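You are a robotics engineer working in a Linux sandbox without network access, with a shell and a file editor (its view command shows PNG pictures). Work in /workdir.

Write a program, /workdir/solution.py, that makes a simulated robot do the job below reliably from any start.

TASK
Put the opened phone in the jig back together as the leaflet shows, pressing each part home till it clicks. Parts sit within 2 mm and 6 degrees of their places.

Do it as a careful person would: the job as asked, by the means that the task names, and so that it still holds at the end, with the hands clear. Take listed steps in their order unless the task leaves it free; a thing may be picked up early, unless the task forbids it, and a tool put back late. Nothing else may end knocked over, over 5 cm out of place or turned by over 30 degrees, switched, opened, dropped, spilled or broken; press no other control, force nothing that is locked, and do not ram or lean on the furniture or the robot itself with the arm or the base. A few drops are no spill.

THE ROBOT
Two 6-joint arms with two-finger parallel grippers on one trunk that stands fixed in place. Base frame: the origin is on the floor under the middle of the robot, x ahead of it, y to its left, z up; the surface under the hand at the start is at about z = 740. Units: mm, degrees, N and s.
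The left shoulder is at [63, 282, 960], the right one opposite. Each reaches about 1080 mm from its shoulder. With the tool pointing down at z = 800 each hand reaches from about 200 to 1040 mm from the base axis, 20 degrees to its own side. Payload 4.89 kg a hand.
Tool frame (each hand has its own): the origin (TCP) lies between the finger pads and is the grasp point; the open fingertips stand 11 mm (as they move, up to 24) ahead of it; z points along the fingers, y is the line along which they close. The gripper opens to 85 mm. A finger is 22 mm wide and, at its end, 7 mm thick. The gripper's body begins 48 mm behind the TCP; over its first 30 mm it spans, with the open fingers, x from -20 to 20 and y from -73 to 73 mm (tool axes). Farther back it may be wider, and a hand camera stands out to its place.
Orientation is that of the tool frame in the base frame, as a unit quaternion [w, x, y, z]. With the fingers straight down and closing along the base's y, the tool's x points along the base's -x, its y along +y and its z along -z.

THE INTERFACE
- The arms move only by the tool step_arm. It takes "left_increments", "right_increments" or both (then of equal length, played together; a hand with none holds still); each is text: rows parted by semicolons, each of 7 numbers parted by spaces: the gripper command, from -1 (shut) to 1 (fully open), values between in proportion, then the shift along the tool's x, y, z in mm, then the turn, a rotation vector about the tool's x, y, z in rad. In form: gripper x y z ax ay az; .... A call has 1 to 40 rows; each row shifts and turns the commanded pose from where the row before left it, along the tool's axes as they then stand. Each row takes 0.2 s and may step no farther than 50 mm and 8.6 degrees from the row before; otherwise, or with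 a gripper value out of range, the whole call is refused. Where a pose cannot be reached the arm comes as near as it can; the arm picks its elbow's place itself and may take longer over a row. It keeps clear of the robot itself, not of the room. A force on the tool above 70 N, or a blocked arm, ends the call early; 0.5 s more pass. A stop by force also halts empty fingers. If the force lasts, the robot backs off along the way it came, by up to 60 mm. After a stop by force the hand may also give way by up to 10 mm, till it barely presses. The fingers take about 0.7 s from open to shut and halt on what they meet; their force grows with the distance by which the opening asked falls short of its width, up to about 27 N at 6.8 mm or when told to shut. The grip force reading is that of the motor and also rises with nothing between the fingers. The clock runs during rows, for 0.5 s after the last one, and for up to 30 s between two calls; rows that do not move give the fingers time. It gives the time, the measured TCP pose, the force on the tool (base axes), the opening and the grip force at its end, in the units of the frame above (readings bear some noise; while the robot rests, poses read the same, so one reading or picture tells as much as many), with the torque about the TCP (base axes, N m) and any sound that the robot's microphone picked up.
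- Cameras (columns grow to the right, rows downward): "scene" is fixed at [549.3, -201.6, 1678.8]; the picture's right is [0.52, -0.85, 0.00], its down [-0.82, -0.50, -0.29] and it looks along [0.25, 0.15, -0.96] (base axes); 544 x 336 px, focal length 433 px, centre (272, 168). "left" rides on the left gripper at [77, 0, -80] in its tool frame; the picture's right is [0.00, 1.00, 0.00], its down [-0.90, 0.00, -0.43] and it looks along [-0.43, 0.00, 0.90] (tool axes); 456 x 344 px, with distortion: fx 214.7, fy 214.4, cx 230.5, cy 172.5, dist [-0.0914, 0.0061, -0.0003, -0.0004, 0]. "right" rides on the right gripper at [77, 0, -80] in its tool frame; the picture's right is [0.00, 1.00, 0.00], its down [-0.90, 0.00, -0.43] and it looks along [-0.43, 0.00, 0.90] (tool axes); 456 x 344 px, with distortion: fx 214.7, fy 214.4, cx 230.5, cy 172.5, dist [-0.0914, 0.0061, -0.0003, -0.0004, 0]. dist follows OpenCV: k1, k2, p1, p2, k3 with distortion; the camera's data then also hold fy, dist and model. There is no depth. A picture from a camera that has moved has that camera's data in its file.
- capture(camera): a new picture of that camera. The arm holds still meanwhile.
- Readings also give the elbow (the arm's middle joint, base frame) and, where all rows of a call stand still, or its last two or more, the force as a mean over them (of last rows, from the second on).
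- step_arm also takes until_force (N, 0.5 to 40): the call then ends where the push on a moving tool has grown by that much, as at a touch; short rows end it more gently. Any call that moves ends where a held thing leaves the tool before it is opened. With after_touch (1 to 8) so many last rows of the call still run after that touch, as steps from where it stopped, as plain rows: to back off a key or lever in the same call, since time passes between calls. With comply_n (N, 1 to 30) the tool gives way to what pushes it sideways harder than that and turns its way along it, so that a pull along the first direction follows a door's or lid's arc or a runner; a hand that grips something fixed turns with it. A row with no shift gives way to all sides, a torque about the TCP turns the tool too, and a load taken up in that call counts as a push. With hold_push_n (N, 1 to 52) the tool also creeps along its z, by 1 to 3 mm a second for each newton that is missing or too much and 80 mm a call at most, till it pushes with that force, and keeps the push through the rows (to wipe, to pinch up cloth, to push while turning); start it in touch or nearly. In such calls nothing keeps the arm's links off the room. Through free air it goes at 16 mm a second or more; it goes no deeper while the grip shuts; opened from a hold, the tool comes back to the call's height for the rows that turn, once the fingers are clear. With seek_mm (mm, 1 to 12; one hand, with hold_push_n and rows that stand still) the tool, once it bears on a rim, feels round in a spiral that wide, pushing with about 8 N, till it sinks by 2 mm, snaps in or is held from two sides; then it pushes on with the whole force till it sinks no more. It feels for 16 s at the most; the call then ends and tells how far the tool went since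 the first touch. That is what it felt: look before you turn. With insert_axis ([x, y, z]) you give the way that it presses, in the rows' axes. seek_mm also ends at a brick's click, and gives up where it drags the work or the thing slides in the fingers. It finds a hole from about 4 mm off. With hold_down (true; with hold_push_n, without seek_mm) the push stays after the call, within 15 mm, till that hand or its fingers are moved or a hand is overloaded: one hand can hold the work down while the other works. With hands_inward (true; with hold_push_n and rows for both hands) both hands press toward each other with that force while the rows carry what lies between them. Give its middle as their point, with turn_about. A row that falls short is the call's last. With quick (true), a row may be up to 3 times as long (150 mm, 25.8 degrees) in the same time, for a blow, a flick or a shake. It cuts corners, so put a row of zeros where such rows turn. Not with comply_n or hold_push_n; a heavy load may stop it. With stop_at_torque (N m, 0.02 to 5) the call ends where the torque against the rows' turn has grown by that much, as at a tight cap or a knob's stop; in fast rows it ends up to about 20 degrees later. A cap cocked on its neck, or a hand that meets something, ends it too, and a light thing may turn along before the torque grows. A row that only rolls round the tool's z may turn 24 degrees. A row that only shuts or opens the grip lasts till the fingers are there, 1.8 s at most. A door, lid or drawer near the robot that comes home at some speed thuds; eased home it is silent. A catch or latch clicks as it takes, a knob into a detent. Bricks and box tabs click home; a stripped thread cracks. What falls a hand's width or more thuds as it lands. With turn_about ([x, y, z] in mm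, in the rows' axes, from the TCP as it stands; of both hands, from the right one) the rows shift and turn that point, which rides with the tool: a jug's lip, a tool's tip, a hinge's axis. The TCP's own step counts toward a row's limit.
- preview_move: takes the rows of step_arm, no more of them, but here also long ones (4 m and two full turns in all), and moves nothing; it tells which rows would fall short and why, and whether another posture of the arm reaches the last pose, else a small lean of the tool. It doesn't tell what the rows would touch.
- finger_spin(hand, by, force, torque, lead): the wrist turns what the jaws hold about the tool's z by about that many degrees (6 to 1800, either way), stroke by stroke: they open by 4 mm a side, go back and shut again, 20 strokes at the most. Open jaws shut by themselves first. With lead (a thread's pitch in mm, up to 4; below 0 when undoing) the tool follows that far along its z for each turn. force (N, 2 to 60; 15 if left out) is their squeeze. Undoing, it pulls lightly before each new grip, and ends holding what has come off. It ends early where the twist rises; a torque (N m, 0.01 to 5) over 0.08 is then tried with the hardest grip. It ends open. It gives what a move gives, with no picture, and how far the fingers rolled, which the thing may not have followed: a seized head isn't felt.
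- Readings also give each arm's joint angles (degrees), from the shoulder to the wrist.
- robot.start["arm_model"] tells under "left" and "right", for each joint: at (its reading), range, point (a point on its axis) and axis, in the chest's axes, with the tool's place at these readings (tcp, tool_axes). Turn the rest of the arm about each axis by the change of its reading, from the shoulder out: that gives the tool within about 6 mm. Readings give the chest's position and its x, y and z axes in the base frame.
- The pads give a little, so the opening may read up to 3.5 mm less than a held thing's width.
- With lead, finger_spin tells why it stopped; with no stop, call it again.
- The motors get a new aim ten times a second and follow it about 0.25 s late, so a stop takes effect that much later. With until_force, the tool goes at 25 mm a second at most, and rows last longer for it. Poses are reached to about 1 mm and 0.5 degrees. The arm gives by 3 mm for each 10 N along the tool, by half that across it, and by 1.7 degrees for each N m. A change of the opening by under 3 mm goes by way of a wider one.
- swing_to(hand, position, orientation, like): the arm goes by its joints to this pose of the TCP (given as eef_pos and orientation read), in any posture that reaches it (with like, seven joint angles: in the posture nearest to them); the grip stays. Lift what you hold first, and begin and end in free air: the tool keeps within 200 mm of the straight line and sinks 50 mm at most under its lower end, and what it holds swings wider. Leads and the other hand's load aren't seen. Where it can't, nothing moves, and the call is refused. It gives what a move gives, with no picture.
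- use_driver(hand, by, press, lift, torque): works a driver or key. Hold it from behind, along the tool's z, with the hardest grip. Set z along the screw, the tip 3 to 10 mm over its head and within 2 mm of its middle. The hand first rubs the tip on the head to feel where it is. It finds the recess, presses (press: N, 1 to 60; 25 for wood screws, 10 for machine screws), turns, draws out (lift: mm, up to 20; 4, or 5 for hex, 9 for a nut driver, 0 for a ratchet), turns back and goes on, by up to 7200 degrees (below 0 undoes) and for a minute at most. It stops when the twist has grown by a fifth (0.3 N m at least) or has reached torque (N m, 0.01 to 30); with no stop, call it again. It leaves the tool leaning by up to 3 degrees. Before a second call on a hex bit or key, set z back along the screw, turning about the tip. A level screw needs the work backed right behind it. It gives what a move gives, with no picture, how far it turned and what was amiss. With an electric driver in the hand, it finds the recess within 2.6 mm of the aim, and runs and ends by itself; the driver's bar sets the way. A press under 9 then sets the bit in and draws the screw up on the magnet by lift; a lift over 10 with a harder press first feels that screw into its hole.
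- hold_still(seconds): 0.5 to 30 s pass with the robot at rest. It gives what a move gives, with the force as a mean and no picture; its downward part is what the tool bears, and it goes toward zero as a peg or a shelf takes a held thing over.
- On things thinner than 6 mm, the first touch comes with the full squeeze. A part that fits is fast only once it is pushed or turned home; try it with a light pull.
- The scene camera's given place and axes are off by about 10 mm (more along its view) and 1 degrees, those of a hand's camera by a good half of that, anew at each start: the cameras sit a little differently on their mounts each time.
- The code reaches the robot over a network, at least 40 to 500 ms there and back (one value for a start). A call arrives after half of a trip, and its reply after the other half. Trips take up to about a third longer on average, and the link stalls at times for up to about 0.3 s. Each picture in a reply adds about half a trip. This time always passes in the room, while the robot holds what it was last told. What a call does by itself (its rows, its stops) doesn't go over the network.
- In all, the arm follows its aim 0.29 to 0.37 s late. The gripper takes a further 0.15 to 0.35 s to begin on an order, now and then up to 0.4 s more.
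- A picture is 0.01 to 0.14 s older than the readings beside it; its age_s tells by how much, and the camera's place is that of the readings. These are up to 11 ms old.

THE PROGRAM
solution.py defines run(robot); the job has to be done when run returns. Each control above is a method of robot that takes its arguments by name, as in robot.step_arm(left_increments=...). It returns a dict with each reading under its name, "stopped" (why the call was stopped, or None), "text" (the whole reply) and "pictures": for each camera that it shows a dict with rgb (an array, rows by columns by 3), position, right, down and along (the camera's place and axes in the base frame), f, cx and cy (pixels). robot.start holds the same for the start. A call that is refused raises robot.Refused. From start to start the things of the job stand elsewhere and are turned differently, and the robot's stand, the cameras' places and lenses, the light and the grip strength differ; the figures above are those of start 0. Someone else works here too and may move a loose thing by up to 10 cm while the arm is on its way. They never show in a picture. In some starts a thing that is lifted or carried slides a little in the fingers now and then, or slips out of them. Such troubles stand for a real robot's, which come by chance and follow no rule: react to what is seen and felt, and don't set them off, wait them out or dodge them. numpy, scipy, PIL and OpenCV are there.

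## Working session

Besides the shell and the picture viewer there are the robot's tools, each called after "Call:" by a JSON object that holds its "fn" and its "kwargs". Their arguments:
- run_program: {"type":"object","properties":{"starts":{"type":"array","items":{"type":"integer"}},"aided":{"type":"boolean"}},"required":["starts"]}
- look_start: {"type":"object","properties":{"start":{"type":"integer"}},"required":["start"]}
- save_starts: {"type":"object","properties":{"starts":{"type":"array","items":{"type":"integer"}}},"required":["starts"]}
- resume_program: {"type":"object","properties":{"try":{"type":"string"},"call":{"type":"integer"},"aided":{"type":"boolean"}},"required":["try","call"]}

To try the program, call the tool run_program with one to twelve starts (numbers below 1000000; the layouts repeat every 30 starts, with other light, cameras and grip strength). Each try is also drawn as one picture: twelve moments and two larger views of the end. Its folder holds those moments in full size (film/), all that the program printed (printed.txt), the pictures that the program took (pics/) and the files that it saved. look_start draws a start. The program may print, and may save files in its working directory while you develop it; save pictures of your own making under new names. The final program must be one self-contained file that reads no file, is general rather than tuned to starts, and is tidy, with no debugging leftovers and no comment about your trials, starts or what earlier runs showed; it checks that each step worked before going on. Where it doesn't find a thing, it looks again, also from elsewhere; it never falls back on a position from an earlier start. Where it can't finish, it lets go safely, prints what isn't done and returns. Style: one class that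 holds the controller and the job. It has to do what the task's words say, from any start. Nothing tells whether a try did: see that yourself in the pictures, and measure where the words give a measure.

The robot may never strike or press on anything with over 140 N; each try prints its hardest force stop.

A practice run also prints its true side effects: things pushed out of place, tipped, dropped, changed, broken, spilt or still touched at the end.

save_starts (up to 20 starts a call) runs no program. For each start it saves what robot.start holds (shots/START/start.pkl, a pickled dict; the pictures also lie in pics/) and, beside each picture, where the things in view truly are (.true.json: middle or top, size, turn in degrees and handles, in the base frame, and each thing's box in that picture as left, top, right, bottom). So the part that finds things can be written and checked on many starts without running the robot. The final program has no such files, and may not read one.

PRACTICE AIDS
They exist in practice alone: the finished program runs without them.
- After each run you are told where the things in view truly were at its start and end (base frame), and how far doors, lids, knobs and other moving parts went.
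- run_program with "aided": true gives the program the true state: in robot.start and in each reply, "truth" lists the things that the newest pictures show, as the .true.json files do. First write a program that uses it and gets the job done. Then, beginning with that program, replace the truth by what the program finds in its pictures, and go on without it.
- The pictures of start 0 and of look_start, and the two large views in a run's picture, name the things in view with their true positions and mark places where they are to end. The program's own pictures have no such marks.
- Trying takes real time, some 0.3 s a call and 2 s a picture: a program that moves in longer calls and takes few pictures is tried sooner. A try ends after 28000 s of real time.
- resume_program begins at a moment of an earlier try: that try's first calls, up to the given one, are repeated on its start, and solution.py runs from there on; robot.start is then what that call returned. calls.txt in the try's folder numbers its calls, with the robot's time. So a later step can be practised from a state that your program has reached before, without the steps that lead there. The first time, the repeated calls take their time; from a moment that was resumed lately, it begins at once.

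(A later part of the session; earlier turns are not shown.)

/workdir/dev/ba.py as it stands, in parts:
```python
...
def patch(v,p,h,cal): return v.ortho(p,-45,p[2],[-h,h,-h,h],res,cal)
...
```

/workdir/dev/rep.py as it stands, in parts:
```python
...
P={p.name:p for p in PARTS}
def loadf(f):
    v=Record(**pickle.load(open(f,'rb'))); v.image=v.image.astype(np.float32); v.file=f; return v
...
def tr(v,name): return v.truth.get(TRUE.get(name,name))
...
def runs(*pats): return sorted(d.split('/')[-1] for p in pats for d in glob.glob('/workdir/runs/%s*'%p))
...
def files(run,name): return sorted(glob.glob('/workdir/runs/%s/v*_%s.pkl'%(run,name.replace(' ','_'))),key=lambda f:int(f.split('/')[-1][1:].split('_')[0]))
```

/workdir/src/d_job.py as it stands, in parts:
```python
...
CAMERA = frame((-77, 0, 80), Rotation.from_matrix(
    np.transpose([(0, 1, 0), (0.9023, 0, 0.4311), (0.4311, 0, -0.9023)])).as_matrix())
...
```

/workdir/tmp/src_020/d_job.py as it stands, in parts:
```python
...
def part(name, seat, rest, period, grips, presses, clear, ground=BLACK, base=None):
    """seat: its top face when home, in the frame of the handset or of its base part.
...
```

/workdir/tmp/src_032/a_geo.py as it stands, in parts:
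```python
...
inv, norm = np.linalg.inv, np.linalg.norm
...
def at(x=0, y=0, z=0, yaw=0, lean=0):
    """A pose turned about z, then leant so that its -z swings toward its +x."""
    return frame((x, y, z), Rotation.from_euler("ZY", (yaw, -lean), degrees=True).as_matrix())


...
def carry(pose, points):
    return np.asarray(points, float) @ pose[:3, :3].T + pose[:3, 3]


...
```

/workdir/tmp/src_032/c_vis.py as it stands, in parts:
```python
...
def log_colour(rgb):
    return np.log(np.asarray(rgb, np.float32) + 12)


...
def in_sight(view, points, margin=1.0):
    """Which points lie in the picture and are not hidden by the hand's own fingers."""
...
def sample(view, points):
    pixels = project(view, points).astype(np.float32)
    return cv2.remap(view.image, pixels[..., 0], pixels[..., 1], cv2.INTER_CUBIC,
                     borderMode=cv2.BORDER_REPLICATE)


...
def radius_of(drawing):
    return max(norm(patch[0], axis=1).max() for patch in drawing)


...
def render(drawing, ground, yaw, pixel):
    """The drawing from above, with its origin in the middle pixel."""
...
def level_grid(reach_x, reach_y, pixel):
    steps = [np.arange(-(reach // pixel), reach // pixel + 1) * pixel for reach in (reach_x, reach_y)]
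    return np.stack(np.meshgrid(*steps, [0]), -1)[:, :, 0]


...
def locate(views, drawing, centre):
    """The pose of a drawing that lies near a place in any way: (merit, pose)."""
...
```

```bash
cd /workdir; python3 dev/sum3.py 033 bad | grep -v '^  [0-9]* *$' | cut -c1-520; cat dev/blk.sh dev/vl.py
```

```text
small camera
  22 mG(-173,52,-171 t180 z-13)eceG>179i(t170 z0)eeceDSTOPPEDGx(-61,18,-180 t180 z0)eDGSTOPPEDx(-60,17,-179 t180 z0)eDSTIReDGSTOPPEDx(-59,18,-180 t180 z0)eDGSTOPPEDx(-60,18,-179 t170 z0)eDSTIR(t180 z0)eDGSTOPPEDecedeeeSTIRecedeee/(t47 z-13)Ex(-156,-150,147 t47 z-13)ExESTIR(t41 z-13)Ex(-156,-150,147 t41 z-13)ExESTIR FAIL home
earpiece

coin motor
  21 mG(170,85,-132 t180 z-8)ecEGSTOPPEDx(172,85,-133 t180 z-8)EBxESTIREBxEBxESTIREBx(172,84,-132 t180 z-8)EBxESTIREGSTOPPED(179,82,144 t90 z-10)ecedeee/eEe/eEG>iESiESieeSTOPPEDGx(?)ec(t90 z-10)eDGx(?)(t90 z-10)ESTIREGx(?) FAIL home
  22 mG(148,44,134 t180 z-13)ecEGSTOPPEDx(148,45,136 t180 z-13)EGSTOPPEDx(148,46,136 t180 z-13)ESTIReceDGturned(t90 z-14)eceDGx(1,-137,-164 t90 z-15)edcedeeeSTIRecedeeeSTIR(t180 z-13)eceDGturnedeceDGSTOPPEDx(-22,-104,120 t180 z-13)eG>179iEPSiEPSiPSieecEieEBx(56,21,103 t180 z0)EiEPSiPSieEGx(57,21,102 t180 z0)ESTIR FAIL home
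  24 mG(156,80,172 t180 z-8)eceDGSTOPPEDx(158,80,172 t180 z-8)EGx(155,82,172 t180 z-8)ESTIREBx(156,81,169 t180 z-8)EBxESTIREBxEBxESTIREGSTOPPEDx(157,80,170 t180 z-8)ecEBxecESTIREGx(155,82,174 t180 z-8)EGx(154,77,174 t180 z-8)ESTIR FAIL home
main board
  21 mG>i*Ppopi ok*PpopPPP FAIL again
small can
  18 mG(-165,-0,171 t180 z-13)eceDGturned(t90 z-13)ecedeee/eee/eeeSTIRecedeeeSTIR(t180 z-13)eceDGturnedeceDGturnedeceDGturned(t90 z-13)ecedeeeSTIRecedeee/eee/eeeSTIRecedeeeSTIRecedeeeSTIRecedeee/eee/eeeSTIRecedeeeSTIRecedeeeSTIRecedeee/eee/eeeSTIRecedeeeSTIR FAIL home
large can
  25 mG(-54,9,17 t5 z2)ecEG>i*Si OFF
large camera
  18 mG(-215,137,166 t180 z-8)ecedeee/EGx(-220,42,145 t180 z-8)EGxESTIREGxEGxESTIREBxEGxESTIREGxEGxESTIREGxEGxESTIR FAIL home
sim card
  25 mG(245,132,-3 t32 z-8)ecEBxEBx(244,132,-3 t32 z-8)ESTIREBx(242,132,-3 t32 z-8)EBxESTIREBx(238,131,-3 t31 z-8)EBxESTIR(t29 z-8)EBx(237,129,-4 t29 z-8)EBxESTIREBx(234,129,-2 t29 z-8)EBxESTIR FAIL home
9 of 76
awk -v p="== $2" 'index($0,"== ")==1{f=(index($0,p)==1)} f&&NF' /workdir/runs/$1/printed.txt | sed -n '/DROP/,$p' | grep -v "^  survey\|^  LOST" | tr -s ' ' | cut -c1-150 | head -${3:-14}
"""best logged view of a lost part:  vl.py run:part ..."""
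exec(open('/workdir/dev/rep.py').read())
ims=[]
for a in sys.argv[2:]:
    run,name=a.split(':'); fs=files(run,name)
    fs=fs[[i for i,f in enumerate(fs) if '_assemble_' in f][0]:]; vs=[loadf(f) for f in fs]
    best=None
    for v in vs:
        T=truepose(v,name)
        if T is None or not in_sight(v,T[:3,3],6): continue
        d=norm(v.camera[:3,3]-T[:3,3])**2/(v.camera[2,3]-T[2,3])
        if best is None or d<best[0]: best=d,v,T
    if best is None: print(a,'none'); continue
    d,v,T=best; h=int(max(22,1.5*P[name].radius*215/d)); u,w=project(v,T[:3,3])
    im=cv2.resize(cv2.getRectSubPix(v.image,(2*h,2*h),(round(u)+.5,round(w)+.5)),(300,300),interpolation=cv2.INTER_CUBIC)[...,::-1]
    im=np.ascontiguousarray((255*(np.clip(im,0,255)/255.)**0.85).astype(np.uint8)); cv2.putText(im,'%s %s t%d d%d'%(run[9:],name,tr(v,name)['tilt'],d),(2,12),0,0.45,(0,255,255),1); ims.append(im)
cols=int(sys.argv[1])
while len(ims)%cols: ims.append(ims[0]*0)
cv2.imwrite('/workdir/tmp/a.png',np.vstack([np.hstack(ims[i:i+cols]) for i in range(0,len(ims),cols)]))
```

```bash
cd /workdir; cat > dev/sum5.py <<'E'
import glob,re,collections,numpy as np,sys
D=collections.defaultdict(list)
for f in sum((glob.glob('runs/%s_start*/printed.txt'%r) for r in sys.argv[1].split(',')),[]):
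    name=None; ls=[l.strip() for l in open(f)]
    for i,l in enumerate(ls):
        if l.startswith('=='): name=l[3:].split(' t ')[0]
        if l.startswith('examined'):
            N=[[float(x) for x in g.split()] for g in re.findall(r'\[([-\d\. e+]*)\]',l)]; t=re.findall(r'tilt (\d+)',l); m,L=[float(x) for x in re.findall(r'[mL](-?\d\.\d+)',l)]
            if L==-1 or len(t)<2: continue
            d=np.hypot(*N[1][:2]); t=int(t[1])
            k='else' if d>4 else 'up' if t<45 else 'down' if t>135 else 'edge'
            D[name,k].append((m,L))
for k in sorted(D):
    a=np.array(D[k]); acc=(a[:,1]>0.3)&(a[:,0]+0.6*a[:,1]>1.45)
    print('%-13s %-5s n %3d acc %3d'%(*k,len(a),acc.sum()),'m',np.percentile(a[:,0],[0,10,50,90,100]).round(2),'L',np.percentile(a[:,1],[0,10,50,90,100]).round(2))
E
python3 dev/sum5.py 028,029,030,033; cat dev/rep.py; python3 dev/vl.py 4 "033_start22:coin motor" "033_start21:coin motor" "033_start24:coin motor" "033_start22:small camera" "033_start18:large camera" "033_start25:sim card" "033_start18:coin motor" "033_start19:coin motor"
```

```text
back cover    else  n   2 acc   1 m [0.32 0.4  0.74 1.08 1.16] L [0.   0.07 0.34 0.6  0.67]
back cover    up    n  74 acc  74 m [1.15 1.18 1.35 1.49 1.63] L [0.63 0.69 0.86 0.9  0.94]
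battery       up    n  12 acc  12 m [1.53 1.55 1.62 1.69 1.69] L [0.86 0.86 0.87 0.89 0.89]
camera cover  else  n   5 acc   0 m [0.34 0.35 0.39 0.63 0.63] L [0.   0.01 0.09 0.2  0.2 ]
camera cover  up    n  16 acc  16 m [1.24 1.27 1.38 1.56 1.59] L [0.64 0.7  0.84 0.93 0.94]
coin motor    down  n  48 acc  35 m [1.01 1.15 1.21 1.24 1.28] L [0.21 0.36 0.48 0.54 0.58]
coin motor    edge  n  42 acc   0 m [0.66 0.71 0.77 0.81 0.85] L [0.17 0.32 0.44 0.58 0.64]
coin motor    else  n  50 acc   2 m [0.11 0.25 0.35 1.17 1.22] L [-0.54 -0.44 -0.09  0.48  0.68]
coin motor    up    n  36 acc  35 m [0.68 1.21 1.7  1.78 1.83] L [0.71 0.88 0.96 0.97 0.97]
earpiece      down  n  11 acc   0 m [0.85 0.88 0.93 0.99 1.01] L [0.13 0.18 0.52 0.68 0.72]
earpiece      edge  n  15 acc   0 m [0.37 0.5  0.89 1.03 1.05] L [0.1  0.14 0.25 0.51 0.65]
earpiece      else  n  90 acc   0 m [0.06 0.5  0.72 0.92 1.07] L [-0.67 -0.14  0.29  0.51  0.6 ]
earpiece      up    n  26 acc  26 m [1.06 1.18 1.36 1.61 1.75] L [0.82 0.87 0.92 0.96 0.97]
large camera  down  n   1 acc   0 m [0.81 0.81 0.81 0.81 0.81] L [0.46 0.46 0.46 0.46 0.46]
large camera  edge  n   6 acc   1 m [0.45 0.46 0.48 0.78 1.04] L [0.2  0.22 0.28 0.62 0.9 ]
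large camera  else  n  28 acc  15 m [0.11 0.24 1.03 1.07 1.08] L [-0.41 -0.33  0.73  0.79  0.82]
large camera  up    n  29 acc  29 m [1.03 1.11 1.54 1.65 1.68] L [0.76 0.85 0.92 0.95 0.95]
large can     down  n  11 acc   0 m [0.91 0.97 1.11 1.17 1.22] L [-0.08 -0.07 -0.05  0.01  0.05]
large can     edge  n   1 acc   0 m [0.76 0.76 0.76 0.76 0.76] L [0.15 0.15 0.15 0.15 0.15]
large can     else  n 139 acc   0 m [0.43 0.55 0.8  1.28 1.38] L [-0.22 -0.09 -0.02  0.14  0.2 ]
large can     up    n  43 acc  43 m [1.1  1.31 1.48 1.55 1.6 ] L [0.68 0.8  0.9  0.94 0.96]
loudspeaker   down  n   4 acc   0 m [0.91 0.94 1.02 1.04 1.05] L [0.19 0.21 0.25 0.28 0.29]
loudspeaker   up    n  16 acc  16 m [1.38 1.48 1.62 1.73 1.75] L [0.97 0.98 0.99 0.99 0.99]
main board    up    n  14 acc  14 m [1.13 1.16 1.31 1.35 1.37] L [0.79 0.89 0.91 0.92 0.92]
port board    down  n  18 acc   0 m [1.02 1.04 1.23 1.31 1.34] L [-0.06 -0.02  0.12  0.21  0.23]
port board    edge  n   1 acc   1 m [1.09 1.09 1.09 1.09 1.09] L [0.68 0.68 0.68 0.68 0.68]
port board    else  n  19 acc   0 m [0.4  0.69 0.86 0.98 1.11] L [-0.14 -0.03  0.09  0.18  0.31]
port board    up    n  69 acc  69 m [1.19 1.36 1.55 1.67 1.69] L [0.62 0.73 0.76 0.79 0.82]
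sim card      down  n  15 acc   0 m [0.83 0.85 1.13 1.14 1.15] L [-0.14 -0.02  0.02  0.08  0.3 ]
sim card      else  n  20 acc   0 m [0.39 0.43 0.66 0.96 1.  ] L [-0.13 -0.08  0.13  0.43  0.61]
sim card      up    n  86 acc  85 m [0.89 1.32 1.63 1.79 1.83] L [0.7  0.74 0.95 0.98 0.99]
small camera  down  n  11 acc   0 m [0.8  0.81 0.92 1.22 1.27] L [-0.11  0.11  0.31  0.4   0.48]
small camera  edge  n   6 acc   3 m [0.74 0.78 1.03 1.25 1.26] L [-0.2  -0.16  0.58  0.84  0.85]
small camera  else  n   5 acc   0 m [0.12 0.16 0.32 0.76 0.84] L [0.08 0.1  0.15 0.68 0.88]
small camera  up    n  16 acc  16 m [1.23 1.26 1.52 1.58 1.6 ] L [0.39 0.52 0.74 0.89 0.93]
small can     down  n  35 acc   0 m [0.48 0.81 0.86 1.11 1.21] L [-0.33 -0.28 -0.19 -0.08  0.28]
small can     edge  n  17 acc   2 m [0.54 0.58 0.68 0.95 1.01] L [-0.07 -0.04  0.09  0.61  0.82]
small can     else  n 313 acc   0 m [0.07 0.47 0.78 1.02 1.19] L [-0.28 -0.08  0.07  0.18  0.29]
small can     up    n  45 acc  45 m [1.08 1.17 1.45 1.55 1.63] L [0.73 0.81 0.91 0.95 0.97]
"""offline replay helpers"""
import sys,glob,pickle,re
exec(''.join(open(f).read() for f in sorted(glob.glob('/workdir/src/[a-d]_*.py'))))
np.set_printoptions(suppress=True,precision=2,linewidth=190)
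TRUE = {'port board':'green port board','main board':'blue main board','small can':'small shield can','large can':'large shield can','camera cover':'grey camera cover','loudspeaker':'black loudspeaker','battery':'orange-tipped battery','back cover':'teal back cover'}
P={p.name:p for p in PARTS}
def loadf(f):
    v=Record(**pickle.load(open(f,'rb'))); v.image=v.image.astype(np.float32); v.file=f; return v
def load(run,n): return loadf(glob.glob('/workdir/runs/%s/v%03d_*.pkl'%(run,n))[0])
def views(run,who,name): return [loadf(f) for f in sorted(glob.glob('/workdir/runs/%s/v*_%s_%s.pkl'%(run,who,name.replace(' ','_'))))]
def tr(v,name): return v.truth.get(TRUE.get(name,name))
def truepose(v,name,z=None):
    t=tr(v,name); return t and at(t['centre'][0],t['centre'][1],t['foot_top_z'][1] if z is None else z,t['yaw'])
def rel(T,ref): q=inv(ref)@T; return np.r_[q[:3,3],yaw_of(q)]
def runs(*pats): return sorted(d.split('/')[-1] for p in pats for d in glob.glob('/workdir/runs/%s*'%p))
def patchshare(vs,part,ground,pose):
    E=edges_of(part.drawing,ground); T=[trace(v,E,pose,0.8) for v in vs]; out=[]
    for k in np.unique(E.patch):
        m=E.patch==k; out.append('%d:%.0f/%.0f'%(k,sum((t.weight*(t.found&(abs(t.offset)<.45)))[m].sum() for t in T),sum((t.weight*t.usable)[m].sum() for t in T)))
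    return ' '.join(out)
def overlay(v,part,ground,pose,half=60,sc=5,gain=1):
    E=edges_of(part.drawing,ground); t=trace(v,E,pose,1.3)
    u,w=np.round(project(v,pose[:3,3])); im=cv2.getRectSubPix(v.image,(2*half,2*half),(u+.5,w+.5))
    im=np.ascontiguousarray(np.clip(gain*cv2.resize(im,None,fx=sc,fy=sc,interpolation=cv2.INTER_CUBIC),0,255)[...,::-1].astype(np.uint8))
    px=(project(v,carry(pose,E.points+(t.offset*t.found)[:,None]*E.normals))-(u-half+1,w-half+1)+.5)*sc
    for p,f,us,o in zip(px,t.found,t.usable,t.offset):
        if us: cv2.circle(im,tuple(map(int,p)),1,(0,255,0) if f and abs(o)<.45 else (0,255,255) if f else (0,0,255),-1)
    return im
def files(run,name): return sorted(glob.glob('/workdir/runs/%s/v*_%s.pkl'%(run,name.replace(' ','_'))),key=lambda f:int(f.split('/')[-1][1:].split('_')[0]))
033_start18:large camera none
```

View /workdir/tmp/a.png

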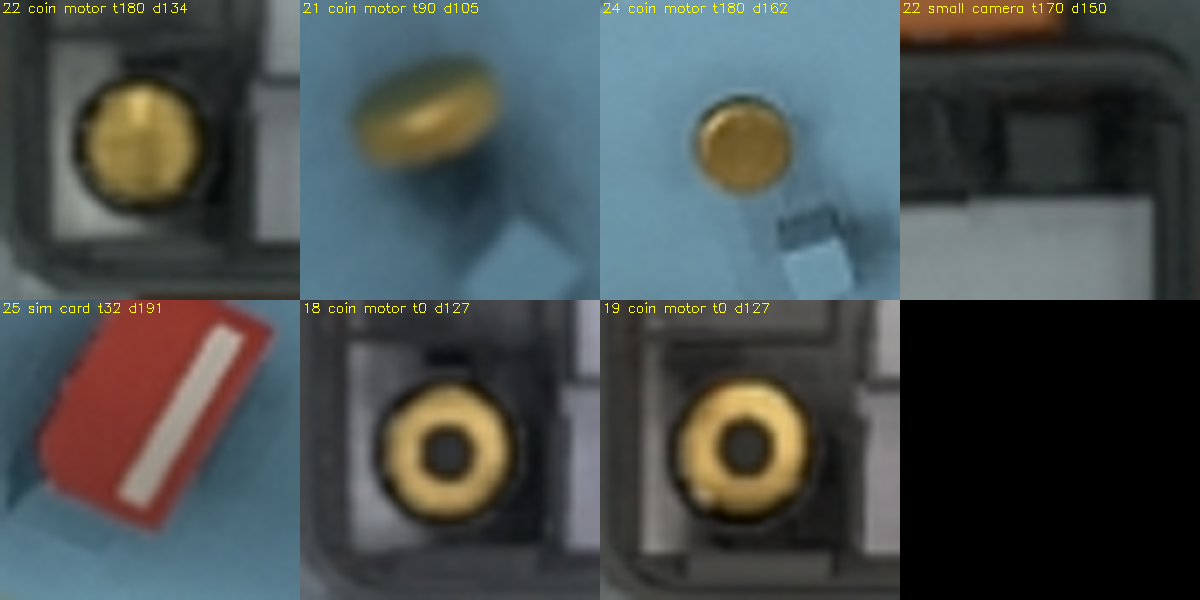

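```bash
cd /workdir; ls runs/033_start22/ | grep coin | head -24 | tr '\n' ' '; cat > dev/t18.py <<'E'
exec(open('/workdir/dev/rep.py').read())
import os
def amp(views, drawing, pose):
    pixel = max(0.4, radius_of(drawing) / 40)
    wanted = render(drawing, drawing[0][2], 0, pixel)
    body = render([(*patch[:2], patch[2] and (255,) * 3) for patch in drawing], (0,) * 3, 0, pixel)
    grid = carry(pose, level_grid(*(np.array(wanted.shape[1::-1]) / 2 * pixel), pixel))
    inner = cv2.erode(body[..., 0], None, iterations=3) > 250
    marks = []
    for image, mask in [(wanted, inner)] + [(sample(view, grid).clip(0), inner & in_sight(view, grid, 3)) for view in views]:
        image = log_colour(image) * mask[..., None]
        near, far = (cv2.GaussianBlur(image, (0, 0), softness) / (cv2.GaussianBlur(mask * 1.0, (0, 0), softness)[..., None] + 1e-6) for softness in (1, 5))
        marks.append((near - far) * mask[..., None])
    seen = sum(marks[1:])/len(views)
    return (marks[0] * seen).sum() / (norm(marks[0]) * norm(seen) + 1e-9),(marks[0] * seen).sum() / norm(marks[0])**2
def groups(run,name):
    g=[]
    for f in files(run,name)+['']:
        if '_view_of_' in f or '_<genexpr>_' in f:
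            v=loadf(f)
            g.append(v)
        else:
            if g: yield g
            g=[]
def aim(v):
    d=(v.hand@CAMERA@np.eye(4)); r=(v.hand@at(lean=24))[:3,2]; c=d[:3,3]; return c-r*135
name=sys.argv[1]; part=P[name]
for run in runs('033','030'):
    seen=[]
    for g in groups(run,name):
        i=0
        while i+4<=len(g):
            q=g[i:i+4]; a=np.array([aim(v) for v in q])
            if np.ptp(a[:,:2],axis=0).max()>5: i+=1; continue
            i+=4; c=a.mean(0); ts=[tr(v,name) for v in q if tr(v,name)]
            key=tuple(np.round(c[:2]/6))+(ts[0]['tilt']//20 if ts else -1,)
            if key in seen: continue
            seen.append(key)
            near=ts and norm(np.array(ts[0]['centre'][:2])-c[:2])<12
            if not near and name!='large camera': continue
            m,pose=locate(q,part.drawing,at(*c[:2],753))
            print(run,name,'tilt',ts[0]['tilt'] if near else 'else','m %.2f L %.2f A %.2f'%(m,*amp(q,part.drawing,pose)),flush=True)
E
(timeout 550 python3 dev/t18.py "coin motor" > tmp/o1.txt; timeout 200 python3 dev/t18.py "earpiece" > tmp/o4.txt) & (timeout 250 python3 dev/t18.py "small camera" > tmp/o2.txt; timeout 280 python3 dev/t18.py "large camera" > tmp/o3.txt); wait; for i in 1 2 3 4; do sed 's/^[^ ]* //' tmp/o$i.txt | sort -k4,4n | awk '{printf "%s %s/%s/%s | ", $(NF-6),$(NF-4),$(NF-2),$NF}'; echo; echo; done
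```

```text
v232_<genexpr>_coin_motor.pkl v233_<genexpr>_coin_motor.pkl v234_<genexpr>_coin_motor.pkl v235_<genexpr>_coin_motor.pkl v236_view_of_coin_motor.pkl v237_view_of_coin_motor.pkl v238_pick_coin_motor.pkl v239_deliver_coin_motor.pkl v240_view_of_coin_motor.pkl v241_view_of_coin_motor.pkl v242_view_of_coin_motor.pkl v243_view_of_coin_motor.pkl v244_changed_places_coin_motor.pkl v245_changed_places_coin_motor.pkl v246_changed_places_coin_motor.pkl v247_changed_places_coin_motor.pkl v248_view_of_coin_motor.pkl v249_view_of_coin_motor.pkl v250_view_of_coin_motor.pkl v251_view_of_coin_motor.pkl v252_pick_coin_motor.pkl v253_assemble_coin_motor.pkl v254_view_of_coin_motor.pkl v255_view_of_coin_motor.pkl 0 1.61/0.96/0.62 | 0 1.62/0.97/0.64 | 0 1.64/0.95/0.60 | 0 1.66/0.95/0.68 | 0 1.69/0.96/0.64 | 0 1.70/0.96/0.65 | 0 1.70/0.97/0.65 | 0 1.74/0.96/0.66 | 0 1.74/0.96/0.68 | 0 1.74/0.96/0.68 | 0 1.77/0.97/0.65 | 0 1.77/0.97/0.68 | 0 1.81/0.96/0.66 | 0 1.81/0.97/0.69 | 0 1.83/0.97/0.72 | 19 1.53/0.96/0.75 | 39 1.28/0.89/0.61 | 39 1.30/0.88/0.65 | 90 0.72/0.55/0.36 | 90 0.74/0.03/0.01 | 90 0.74/0.29/0.16 | 90 0.74/0.46/0.18 | 90 0.74/0.60/0.24 | 90 0.75/0.46/0.17 | 90 0.76/0.42/0.20 | 90 0.76/0.54/0.24 | 90 0.77/0.31/0.18 | 90 0.77/0.32/0.12 | 90 0.77/0.64/0.24 | 90 0.80/0.60/0.32 | 90 0.81/0.44/0.28 | 90 0.81/0.65/0.20 | 90 0.82/0.60/0.34 | 90 0.84/0.59/0.37 | 180 1.15/0.35/0.03 | 180 1.15/0.42/0.03 | 180 1.15/0.59/0.04 | 180 1.16/0.21/0.02 | 180 1.16/0.49/0.04 | 180 1.16/0.59/0.05 | 180 1.17/0.56/0.06 | 180 1.20/0.42/0.05 | 180 1.20/0.50/0.05 | 180 1.21/0.43/0.04 | 180 1.22/0.46/0.04 | 180 1.24/0.36/0.03 | 180 1.25/0.49/0.07 | 180 1.25/0.54/0.05 | 180 1.25/0.55/0.05 | 180 1.26/0.49/0.06 | 

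0 1.26/0.59/0.21 | 0 1.32/0.47/0.18 | 0 1.36/0.57/0.19 | 0 1.49/0.73/0.27 | 0 1.53/0.74/0.18 | 0 1.53/0.77/0.32 | 0 1.53/0.88/0.36 | 0 1.55/0.38/0.14 | 0 1.55/0.72/0.21 | 0 1.57/0.67/0.30 | 0 1.58/0.84/0.31 | 0 1.58/0.84/0.34 | 0 1.59/0.64/0.21 | 47 1.23/0.83/0.46 | 47 1.25/0.84/0.47 | 90 0.71/-0.40/-0.10 | 90 0.83/-0.20/-0.06 | 90 0.84/-0.11/-0.05 | 170 0.91/0.37/0.04 | 170 0.99/0.35/0.04 | 180 0.78/0.42/0.07 | 180 1.22/0.38/0.02 | 180 1.28/0.29/0.01 | 

0 1.54/0.82/0.68 | 0 1.55/0.94/0.89 | 0 1.56/0.89/0.88 | 0 1.56/0.95/0.84 | 0 1.58/0.92/0.86 | 0 1.59/0.86/0.76 | 0 1.63/0.91/0.82 | 0 1.64/0.91/0.79 | 0 1.65/0.86/0.77 | 0 1.67/0.88/0.80 | 0 1.67/0.92/0.81 | 0 1.68/0.85/0.78 | else 0.13/-0.17/-0.00 | else 0.13/-0.33/-0.01 | else 0.24/-0.15/-0.00 | else 0.26/-0.03/-0.00 | else 0.26/-0.03/-0.00 | else 0.27/-0.38/-0.02 | else 0.32/-0.00/-0.00 | else 0.39/-0.26/-0.09 | else 0.43/0.14/0.03 | else 0.63/-0.67/-0.13 | else 0.63/0.20/0.08 | else 0.78/0.04/0.02 | else 1.04/0.78/0.88 | else 1.06/0.75/0.91 | else 1.50/0.95/0.83 | 32 1.31/0.95/0.90 | 37 1.15/0.94/0.82 | 43 1.07/0.92/0.72 | 90 0.43/0.30/0.19 | 90 0.45/0.26/0.15 | 90 0.59/-0.14/-0.08 | 180 0.81/0.45/0.03 | 

0 1.15/0.82/0.52 | 0 1.28/0.88/0.52 | 0 1.28/0.92/0.57 | 0 1.30/0.92/0.61 | 0 1.36/0.94/0.64 | 0 1.38/0.89/0.52 | 0 1.42/0.94/0.73 | 0 1.44/0.93/0.69 | 0 1.52/0.94/0.65 | 0 1.54/0.97/0.60 | 0 1.68/0.95/0.67 | 0 1.75/0.95/0.73 | 180 0.92/0.59/0.05 | 180 0.93/0.49/0.04 | 180 0.96/0.18/0.01 | 180 0.98/0.36/0.03 | 90 0.66/0.15/0.01 | 90 0.74/-0.66/-0.13 | 90 0.79/0.34/0.07 | 
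```

```bash
cd /workdir; sh dev/blk.sh 033_start18 "large camera" 24; sh dev/blk.sh 033_start18 "small can" 200 | grep -v "examined\|changed" | head -60;  cat > dev/t19.py <<'E'
exec(open('/workdir/dev/rep.py').read())
fs=files('033_start18','large camera'); print([f.split('/')[-1][:14] for f in fs[:50]])
ims=[loadf(f).image for f in [fs[i] for i in (3,11,15,16,19,-5)]]
cv2.imwrite('/workdir/tmp/a.png',np.vstack([np.hstack(ims[:3]),np.hstack(ims[3:])])[...,::-1])
E
python3 dev/t19.py
```

```text
 DROP 0
 true [-214.51 137.11 166.01] tilt 180 z [-8. -4.]
 examined m0.24 L-0.02 tilt 16 [-165.88 82.21 -6.88 166.94] true [ 58.35 -42.37 0.06] tilt 180 z [-8. -4.]
 changed 1.85 [-213. 138. -10.]
 changed 1.07 [-208.5 124.5 4. ]
 changed 0.89 [ -3. 72. -10.]
 examined m0.30 L0.02 tilt 6 [-213.72 152.98 -7.56 81.18] true [-110.33 -10.4 63.91] tilt 180 z [-8. -4.]
 examined m0.77 L-1.00 tilt 6 [-213.72 152.98 -7.56 81.18] true [-110.33 -10.4 63.91] tilt 180 z [-8. -4.]
 examined m0.13 L-0.34 tilt 7 [-215.34 129.28 -11.27 -178.05] true [ 8.07 85.4 -37.24] tilt 180 z [-8. -4.]
 examined m0.27 L-0.41 tilt 13 [ 3.12 58.82 6.13 2.76] true [-222.26 -8.17 141.09] tilt 180 z [-8. -4.]
 examined m0.26 L-0.02 tilt 4 [-166.21 82.59 -6.76 168.2 ] true [ 44.47 50.41 -23.11] tilt 180 z [-8. -4.]
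 examined m1.05 L0.77 tilt 4 [-48.84 106.66 5.9 9.96] true [-180.2 -34.04 135.12] tilt 180 z [-8. -4.]
 gripped right 11.0 yaw 145 lean 20 [ 1.64 -0.66 4.77] op 5.5 0.0 true [-180.2 -33.36 134.73] tilt 180 z [-8. -4.]
 MISSED at [ -50.25 107.78 40.39 -169.72] 6.0 0.1
 true [-220.16 42.36 145.01] tilt 180 z [-8. -4.]
 examined m1.08 L0.80 tilt 1 [-49.88 107.23 5.82 38.43] true [-173.89 54.78 106.58] tilt 180 z [-8. -4.]
 gripped right 11.0 yaw -7 lean 20 [ 3.17 -0.06 4.3 ] op 7.7 0.1 true [-173.8 54.87 106.62] tilt 180 z [-8. -4.]
 MISSED at [-47.98 108.49 39.69 38.39] 8.0 0.2
 true [-220.16 42.36 145.01] tilt 180 z [-8. -4.]
 examined m1.08 L0.77 tilt 2 [-49.69 107.69 5.7 47.73] true [-163.22 81.96 97.28] tilt 180 z [-8. -4.]
 stirring 20 [-48.27 106.37 33.59 -14.96] f [-0.2, -0.4, 0.5] 
 stirred drag [-27.27 100.93 33.19 -14.96] f [-0.5, 0.2, 0.5] 
 examined m1.07 L0.75 tilt 2 [-48.7 107.35 5.92 47.43] true [-163.99 81.75 97.57] tilt 180 z [-8. -4.]
 gripped right 11.0 yaw 93 lean 20 [ 2.44 -0.59 4.56] op 0.0 0.7 true [ -82.6 -164.45 -172.52] tilt 180 z [-8. -4.]
 DROP 0
 true [-165. -0.06 171.01] tilt 180 z [-13. -11.]
 gripped right 11.0 yaw -57 lean 32 [1.96 0.95 0.3 ] op 11.2 14.8 true [ 0.81 0.15 -177.24] tilt 180 z [-13. -11.]
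 turned small can [ 11.01 -134.75 12.79 -40.9 ] f [0.1, 0.5, 0.8] [-9.1, 49.1, 0.0, 101.1, 115.1, 22.2, 53.0]
 stirring 0 [ -2.5 -112.34 23.69 44.78] f [0.1, 0.1, 0.2] 
 stirred topple [ -2.07 -111.91 19.99 44.78] f [0.1, -0.4, 0.0] 
 stirring 20 [ -12.82 -118.84 25.89 44.78] f [0.3, 0.0, -0.6] 
 stirred drag [ -26.4 -133.55 25.59 44.78] f [1.0, -0.3, 4.8] 
 gripped right 11.0 yaw 88 lean 32 [ 0.46 -0.42 1.24] op 11.1 19.9 true [ -0.37 -0.42 -178.02] tilt 179 z [-13. -10.]
 turned small can [ 9.67 -135.53 11.29 -40.94] f [-0.2, 0.6, 0.0] [-9.1, 49.1, 0.0, 101.4, 115.5, 22.2, 53.0]
 gripped right 13.0 yaw 3 lean 32 [0.6 0.32 1.52] op 12.8 13.3 true [ 0.02 -1.13 0.77] tilt 180 z [-13. -11.]
 turned small can [ 11.58 -134.89 11.09 -40.54] f [-0.5, -0.5, -0.3] [-9.1, 49.3, 0.0, 100.6, 114.3, 22.6, 52.3]
 gripped right 11.0 yaw 4 lean 32 [ 1.37 -0.2 0.79] op 10.7 14.0 true [ -0.94 0.23 -179.09] tilt 179 z [-13. -10.]
 turned small can [ 10.73 -134.47 11.69 -40.81] f [-1.7, 0.7, 1.7] [-9.1, 49.3, 0.0, 100.9, 114.6, 22.2, 52.4]
 stirring 0 [-98.62 218.51 16.89 45.14] f [0.9, 0.3, 0.8] 
 stirred topple [-99.26 217.45 19.09 45.14] f [0.1, -0.5, 0.1] 
 stirring 20 [-100.18 220.21 18.09 44.78] f [0.3, 0.2, -0.3] 
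 stirred drag [-111.21 207.9 13.09 44.78] f [3.6, 0.2, 6.4] 
 stirring 0 [-99.4 218.58 17.49 44.92] f [-0.2, 0.4, -0.2] 
 stirred topple [-99.33 219.5 14.69 44.92] f [1.2, 0.0, 1.3] 
 stirring 20 [-99.61 218.79 17.69 44.89] f [-0.1, -0.4, -0.5] 
 stirred drag [-110.5 206.49 12.89 44.92] f [2.9, 0.3, 6.0] 
 stirring 0 [-97.7 218.86 17.19 44.78] f [0.1, 0.1, -0.6] 
 stirred topple [-97.49 219.93 15.09 44.78] f [-0.2, 0.6, -0.3] 
 stirring 20 [-98.98 218.58 17.59 44.78] f [-0.8, -0.5, 0.5] 
 stirred drag [-110.36 206.49 12.89 44.67] f [4.1, -0.1, 6.1] 
 stirring 0 [-98.62 218.09 16.89 45.25] f [0.5, -0.2, -0.7] 
 stirred topple [-98.55 219.29 15.59 45.25] f [-1.0, -0.8, 0.7] 
 stirring 20 [-99.33 218.23 18.09 45.41] f [-0.2, 0.1, -0.8] 
 stirred drag [-110.43 206.28 13.09 45.23] f [2.4, -0.7, 5.4] 
 stirring 0 [-99.12 219.29 17.29 44.89] f [-0.5, 0.4, 0.8] 
 stirred topple [-99.33 219.08 15.19 44.89] f [-0.9, 0.2, 1.6] 
 GAVE UP the small can did not click home
['v531_<genexpr>', 'v532_<genexpr>', 'v533_<genexpr>', 'v534_<genexpr>', 'v535_view_of_l', 'v536_view_of_l', 'v537_pick_larg', 'v538_deliver_l', 'v539_view_of_l', 'v540_view_of_l', 'v541_view_of_l', 'v542_view_of_l', 'v543_changed_p', 'v544_changed_p', 'v545_changed_p', 'v546_changed_p', 'v547_view_of_l', 'v548_view_of_l', 'v549_view_of_l', 'v550_view_of_l', 'v551_view_of_l', 'v552_view_of_l', 'v553_view_of_l', 'v554_view_of_l', 'v555_view_of_l', 'v556_view_of_l', 'v557_view_of_l', 'v558_view_of_l', 'v559_view_of_l', 'v560_view_of_l', 'v561_view_of_l', 'v562_view_of_l', 'v563_survey_la', 'v564_survey_la', 'v565_survey_la', 'v566_survey_la', 'v567_survey_la', 'v568_view_of_l', 'v569_view_of_l', 'v570_view_of_l', 'v571_view_of_l', 'v572_pick_larg', 'v573_assemble_', 'v574_view_of_l', 'v575_view_of_l', 'v576_view_of_l',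 'v577_view_of_l', 'v578_pick_larg', 'v579_assemble_', 'v580_view_of_l'][ WARN:0@1.077] global loadsave.cpp:1063 imwrite_ Unsupported depth image for selected encoder is fallbacked to CV_8U.
```

View /workdir/tmp/a.png

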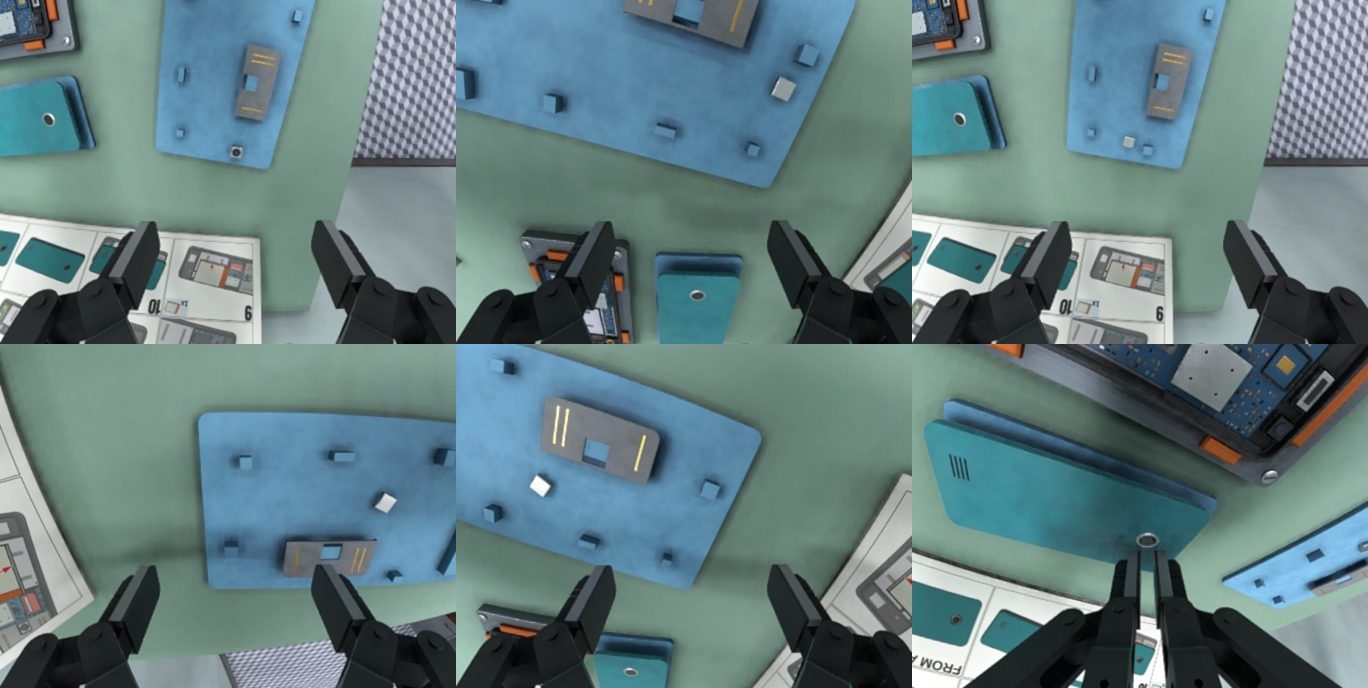

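```bash
cd /workdir; sh dev/blk.sh 033_start18 "small can" 400 | grep  "turned\|changed\|true" | awk '/turned/{n++} n>=4' | head -24; for s in 22:"coin motor" 23:"coin motor" 22:"small can" 25:"small can"; do echo $s; sh dev/blk.sh 033_start${s%%:*} "${s##*:}" 400 | grep "stirr\|changed\|examined m[0-9.]* L-1" | head -22 | cut -c1-140; done
```

```text
 turned small can [ 10.73 -134.47 11.69 -40.81] f [-1.7, 0.7, 1.7] [-9.1, 49.3, 0.0, 100.9, 114.6, 22.2, 52.4]
 examined m0.12 L0.04 tilt 4 [ 25.18 -134.56 9.21 76.77] true [-19.39 54.89 -22.66] tilt 90 z [-13. -2.]
 changed 3.00 [-100.5 217.5 -10. ]
 changed 2.91 [ -31.5 -135. -10. ]
 changed 2.88 [-100.5 201. 4. ]
 examined m0.69 L-0.07 tilt 14 [-110.75 225.97 7.03 1.2 ] true [ 79.79 -356.17 53.89] tilt 90 z [-13. -2.]
 examined m0.96 L-1.00 tilt 24 [-110.62 227.88 6.5 9.09] true [ 45.85 -345.63 48.41] tilt 90 z [-13. -2.]
 examined m0.63 L0.22 tilt 18 [ -32.36 -142.28 -13.96 50.93] true [ 0.05 -1.39 2.47] tilt 90 z [-13. -2.]
 examined m0.41 L0.05 tilt 11 [-93.37 212.8 2.98 -17.15] true [ 157.91 -321.4 70.84] tilt 90 z [-13. -2.]
 examined m0.10 L-0.04 tilt 3 [ 20.56 -137.17 10.77 -106.21] true [ 18.51 -49.54 160.2 ] tilt 90 z [-13. -2.]
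 examined m0.56 L0.12 tilt 6 [-107.1 227.99 9.96 -11.46] true [ 146.51 -348.16 65.57] tilt 90 z [-13. -2.]
 changed 5.99 [-100.5 217.5 -10. ]
 changed 4.96 [-111. 235.5 -10. ]
 changed 4.93 [-90. 235.5 -10. ]
 examined m0.63 L0.10 tilt 16 [-104.7 224.83 12.35 -167.88] true [ 7.91 374.46 -139.64] tilt 90 z [-13. -2.]
 examined m0.93 L-1.00 tilt 3 [-105.18 226.57 12.21 -3.73] true [ 96.19 -363.79 57.77] tilt 90 z [-13. -2.]
 examined m0.79 L0.14 tilt 10 [-118.81 228.51 13.05 -174.22] true [ -48.93 377.99 -132.37] tilt 90 z [-13. -2.]
 examined m0.68 L-0.02 tilt 7 [-95.56 249.57 7.05 150.27] true [-248.82 309.21 -96.26] tilt 90 z [-13. -2.]
 examined m0.56 L0.10 tilt 16 [-102.68 219.81 12.45 -11.89] true [ 149.32 -333.99 66.73] tilt 90 z [-13. -2.]
 examined m0.78 L0.26 tilt 23 [44.8 36.89 2.16 1.99] true [ -78.82 -157.87 54.79] tilt 90 z [-13. -2.]
 examined m0.86 L0.14 tilt 16 [ 45.13 -40.94 2.83 175.72] true [ 74.69 101.78 -122. ] tilt 90 z [-13. -2.]
 examined m0.83 L0.06 tilt 9 [ 58.57 19.3 3.83 157.23] true [ 24.47 183.51 -103.37] tilt 90 z [-13. -2.]
 examined m1.00 L-0.16 tilt 6 [ 340.37 -47.97 8.83 -179.31] true [ 374.63 87.27 -126.56] tilt 90 z [-13. -2.]
 examined m0.97 L0.03 tilt 1 [341.98 -6.88 7.7 -91.06] true [ 141.81 -372.24 145.07] tilt 90 z [-13. -2.]
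22:coin motor
 changed 5.37 [145.5 42. -10. ]
 changed 3.81 [142.5 36. 4. ]
 changed 2.10 [-13.5 82.5 -3. ]
 stirring 20 [149.69 46.81 15.81 15.32] f [0.6, -0.3, 0.5] 
 stirred drag [131.24 42.02 15.51 15.32] f [2.0, -1.3, 4.2] 
 changed 5.14 [130.5 40.5 -10. ]
 changed 3.23 [127.5 34.5 4. ]
 changed 1.91 [-48. 85.5 -3. ]
 examined m1.69 L-1.00 tilt 6 [128.45 40.82 -10.4 44.62] true [ 0.1 -0.08 91.55] tilt 180 z [-13. -10.]
 changed 2.71 [ -1.5 -129. -10. ]
 changed 1.87 [ 0. -139.5 4. ]
 changed 1.21 [-22.5 87. -10. ]
 examined m1.08 L-1.00 tilt 2 [ 0.39 -137.28 -14.84 45.19] true [ -0.55 1.52 -169. ] tilt 90 z [-14. -2.]
 examined m1.00 L-1.00 tilt 11 [ 0.89 -135.37 -13.23 148.57] true [-2.01 1.41 47. ] tilt 90 z [-15. -1.]
 changed 2.70 [ -1.5 -130.5 -10. ]
 changed 1.84 [ 1.5 -141. 4. ]
 changed 1.46 [-24. 85.5 -10. ]
 examined m1.00 L-1.00 tilt 18 [ -0.38 -136.18 -16.72 147.82] true [-3.49 1.81 47.04] tilt 90 z [-15. -1.]
 stirring 20 [ -3.67 -129.56 12.81 135.15] f [1.1, -0.4, 0.0] 
 stirred drag [ -18.22 -113.69 12.91 135.15] f [0.2, 0.2, 0.1] 
 changed 3.04 [ 0. -129. -10.]
 changed 2.40 [-16.5 82.5 -3. ]
23:coin motor
 changed 7.40 [103.5 45. -10. ]
 changed 4.75 [105. 37.5 4. ]
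 changed 2.10 [93. 27. 4.]
 examined m1.13 L-1.00 tilt 15 [106.56 45.58 -11.89 124.74] true [ -0.48 2.91 -169.63] tilt 90 z [-15. -1.]
 examined m0.96 L-1.00 tilt 1 [ 96.14 46.31 -9.12 109.06] true [-2.08 2.6 80.02] tilt 90 z [-15. -1.]
 changed 7.63 [ 97.5 45. -10. ]
 changed 4.04 [94.5 37.5 4. ]
 changed 1.45 [90. 22.5 4. ]
 examined m0.92 L-1.00 tilt 29 [ 96.82 45.52 -13.41 100.64] true [-3.83 2.79 88.23] tilt 90 z [-15. -1.]
 stirring 0 [98.52 43.99 20.56 45.2 ] f [0.1, -0.2, 0.3] 
 stirred topple [96.96 43.28 23.36 45.2 ] f [1.0, -0.6, 0.1] 
 changed 7.94 [ 96. 43.5 -10. ]
 changed 4.19 [94.5 36. 4. ]
 changed 3.00 [100.5 220.5 -10. ]
 examined m0.90 L-1.00 tilt 3 [ 96.58 45.46 -15.48 149.02] true [ 0.64 2.23 40.09] tilt 90 z [-15. -1.]
 stirring 20 [98.45 44.63 22.76 15.19] f [-0.6, -1.0, 1.9] 
 stirred drag [121.91 51.17 12.76 15.19] f [-1.5, 0.8, 2.6] 
 changed 7.94 [ 99. 43.5 -10. ]
 changed 4.71 [97.5 36. 4. ]
 changed 3.00 [100.5 220.5 -10. ]
 examined m0.95 L-1.00 tilt 15 [100.28 44.73 -13.4 148.35] true [ 0.72 2.52 -141.72] tilt 90 z [-14. -2.]
 stirring 0 [99.37 43.85 20.46 74.88] f [0.6, 0.0, 0.7] 
22:small can
 changed 3.02 [-79.5 -25.5 -3. ]
 changed 1.75 [-27. -27. 4.]
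 changed 0.82 [ -7.5 85.5 -10. ]
 stirring 20 [-81.05 -24.56 25.31 105.34] f [-0.4, 0.7, 1.4] 
 stirred drag [-75.55 -43.71 22.91 105.34] f [0.4, -0.4, 2.7] 
 stirring 20 [ -80.33 -30.36 25.21 -165.21] f [-0.6, -0.4, 0.3] 
 stirred drag [-105.98 -37.29 13.71 -165.21] f [0.8, 0.2, 0.1] 
 changed 3.03 [-93. -28.5 -10. ]
 changed 1.25 [-27. -28.5 4. ]
 changed 0.82 [-30. 93. -10.]
 examined m0.76 L-1.00 tilt 37 [ -94.32 -30.33 -6.67 -162.67] true [ -1.01 0.05 174.35] tilt 62 z [-13. 0.]
 stirring 0 [-93.42 -28.06 22.81 45.39] f [-0.2, 0.9, 0.7] 
 stirred topple [-92.78 -27.28 26.61 45.39] f [0.3, -0.3, -0.5] 
 changed 3.10 [-93. -30. -10.]
 changed 1.24 [-33. -25.5 -10. ]
 changed 0.97 [-46.5 -33. 4. ]
 examined m0.78 L-1.00 tilt 14 [-81.4 -44.27 -4.88 -93.56] true [-13.66 -12.27 107.17] tilt 62 z [-13. 0.]
 stirring 20 [ -94.82 -30.33 20.51 -165.13] f [0.2, -0.3, -0.2] 
 stirred drag [-118. -36.48 12.81 -165.13] f [1.2, -1.3, 2.7] 
 changed 2.96 [-93. -28.5 -10. ]
 changed 0.93 [-37.5 -28.5 -10. ]
 changed 0.89 [-55.5 94.5 -10. ]
25:small can
 changed 2.52 [-103.5 -3. -10. ]
 changed 0.99 [ 75. 109.5 -10. ]
 changed 0.84 [ -1.5 204. -10. ]
 examined m1.18 L-1.00 tilt 12 [-104.34 -1.83 -11.73 137.6 ] true [-0.22 0.56 0.69] tilt 180 z [-13. -11.]
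 changed 3.52 [ -16.5 -111. -10. ]
 changed 1.03 [ -30. -103.5 4. ]
 examined m1.06 L-1.00 tilt 9 [ -15.96 -111.64 -13.54 -46.03] true [1.31 0.16 6.23] tilt 180 z [-13. -11.]
 changed 5.05 [ -1.5 -106.5 -10. ]
 changed 1.70 [-15. -99. 4.]
 examined m0.97 L-1.00 tilt 5 [ 0.31 -107.6 -10.86 42.45] true [-1.91 -0.35 90.73] tilt 90 z [-13. 0.]
 stirring 0 [ -1.88 -107.7 23.59 45.18] f [-0.1, -0.4, 0.4] 
 stirred topple [ -0.4 -105.22 20.59 45.18] f [0.0, -0.1, -0.1] 
 changed 5.33 [ -9. -111. -10.]
 changed 1.68 [ -13.5 -126. 4. ]
 changed 1.00 [ 73.5 117. -10. ]
 examined m0.89 L-1.00 tilt 5 [ -9.86 -117.69 -11.15 42.98] true [-2.06 0.09 92.19] tilt 90 z [-13. 0.]
 stirring 20 [ -6.68 -110.4 25.79 15.18] f [0.4, 0.4, 0.5] 
 stirred drag [ 18.9 -102.83 13.09 15.31] f [-1.3, 0.0, 1.8] 
 changed 4.99 [ -18. -111. -10.]
 changed 1.30 [ -31.5 -103.5 4. ]
 changed 0.88 [ 60. 103.5 -3. ]
 examined m1.17 L-1.00 tilt 8 [ -17.02 -112.87 -13.07 135.49] true [0.06 0.14 1.25] tilt 180 z [-13. -11.]
```

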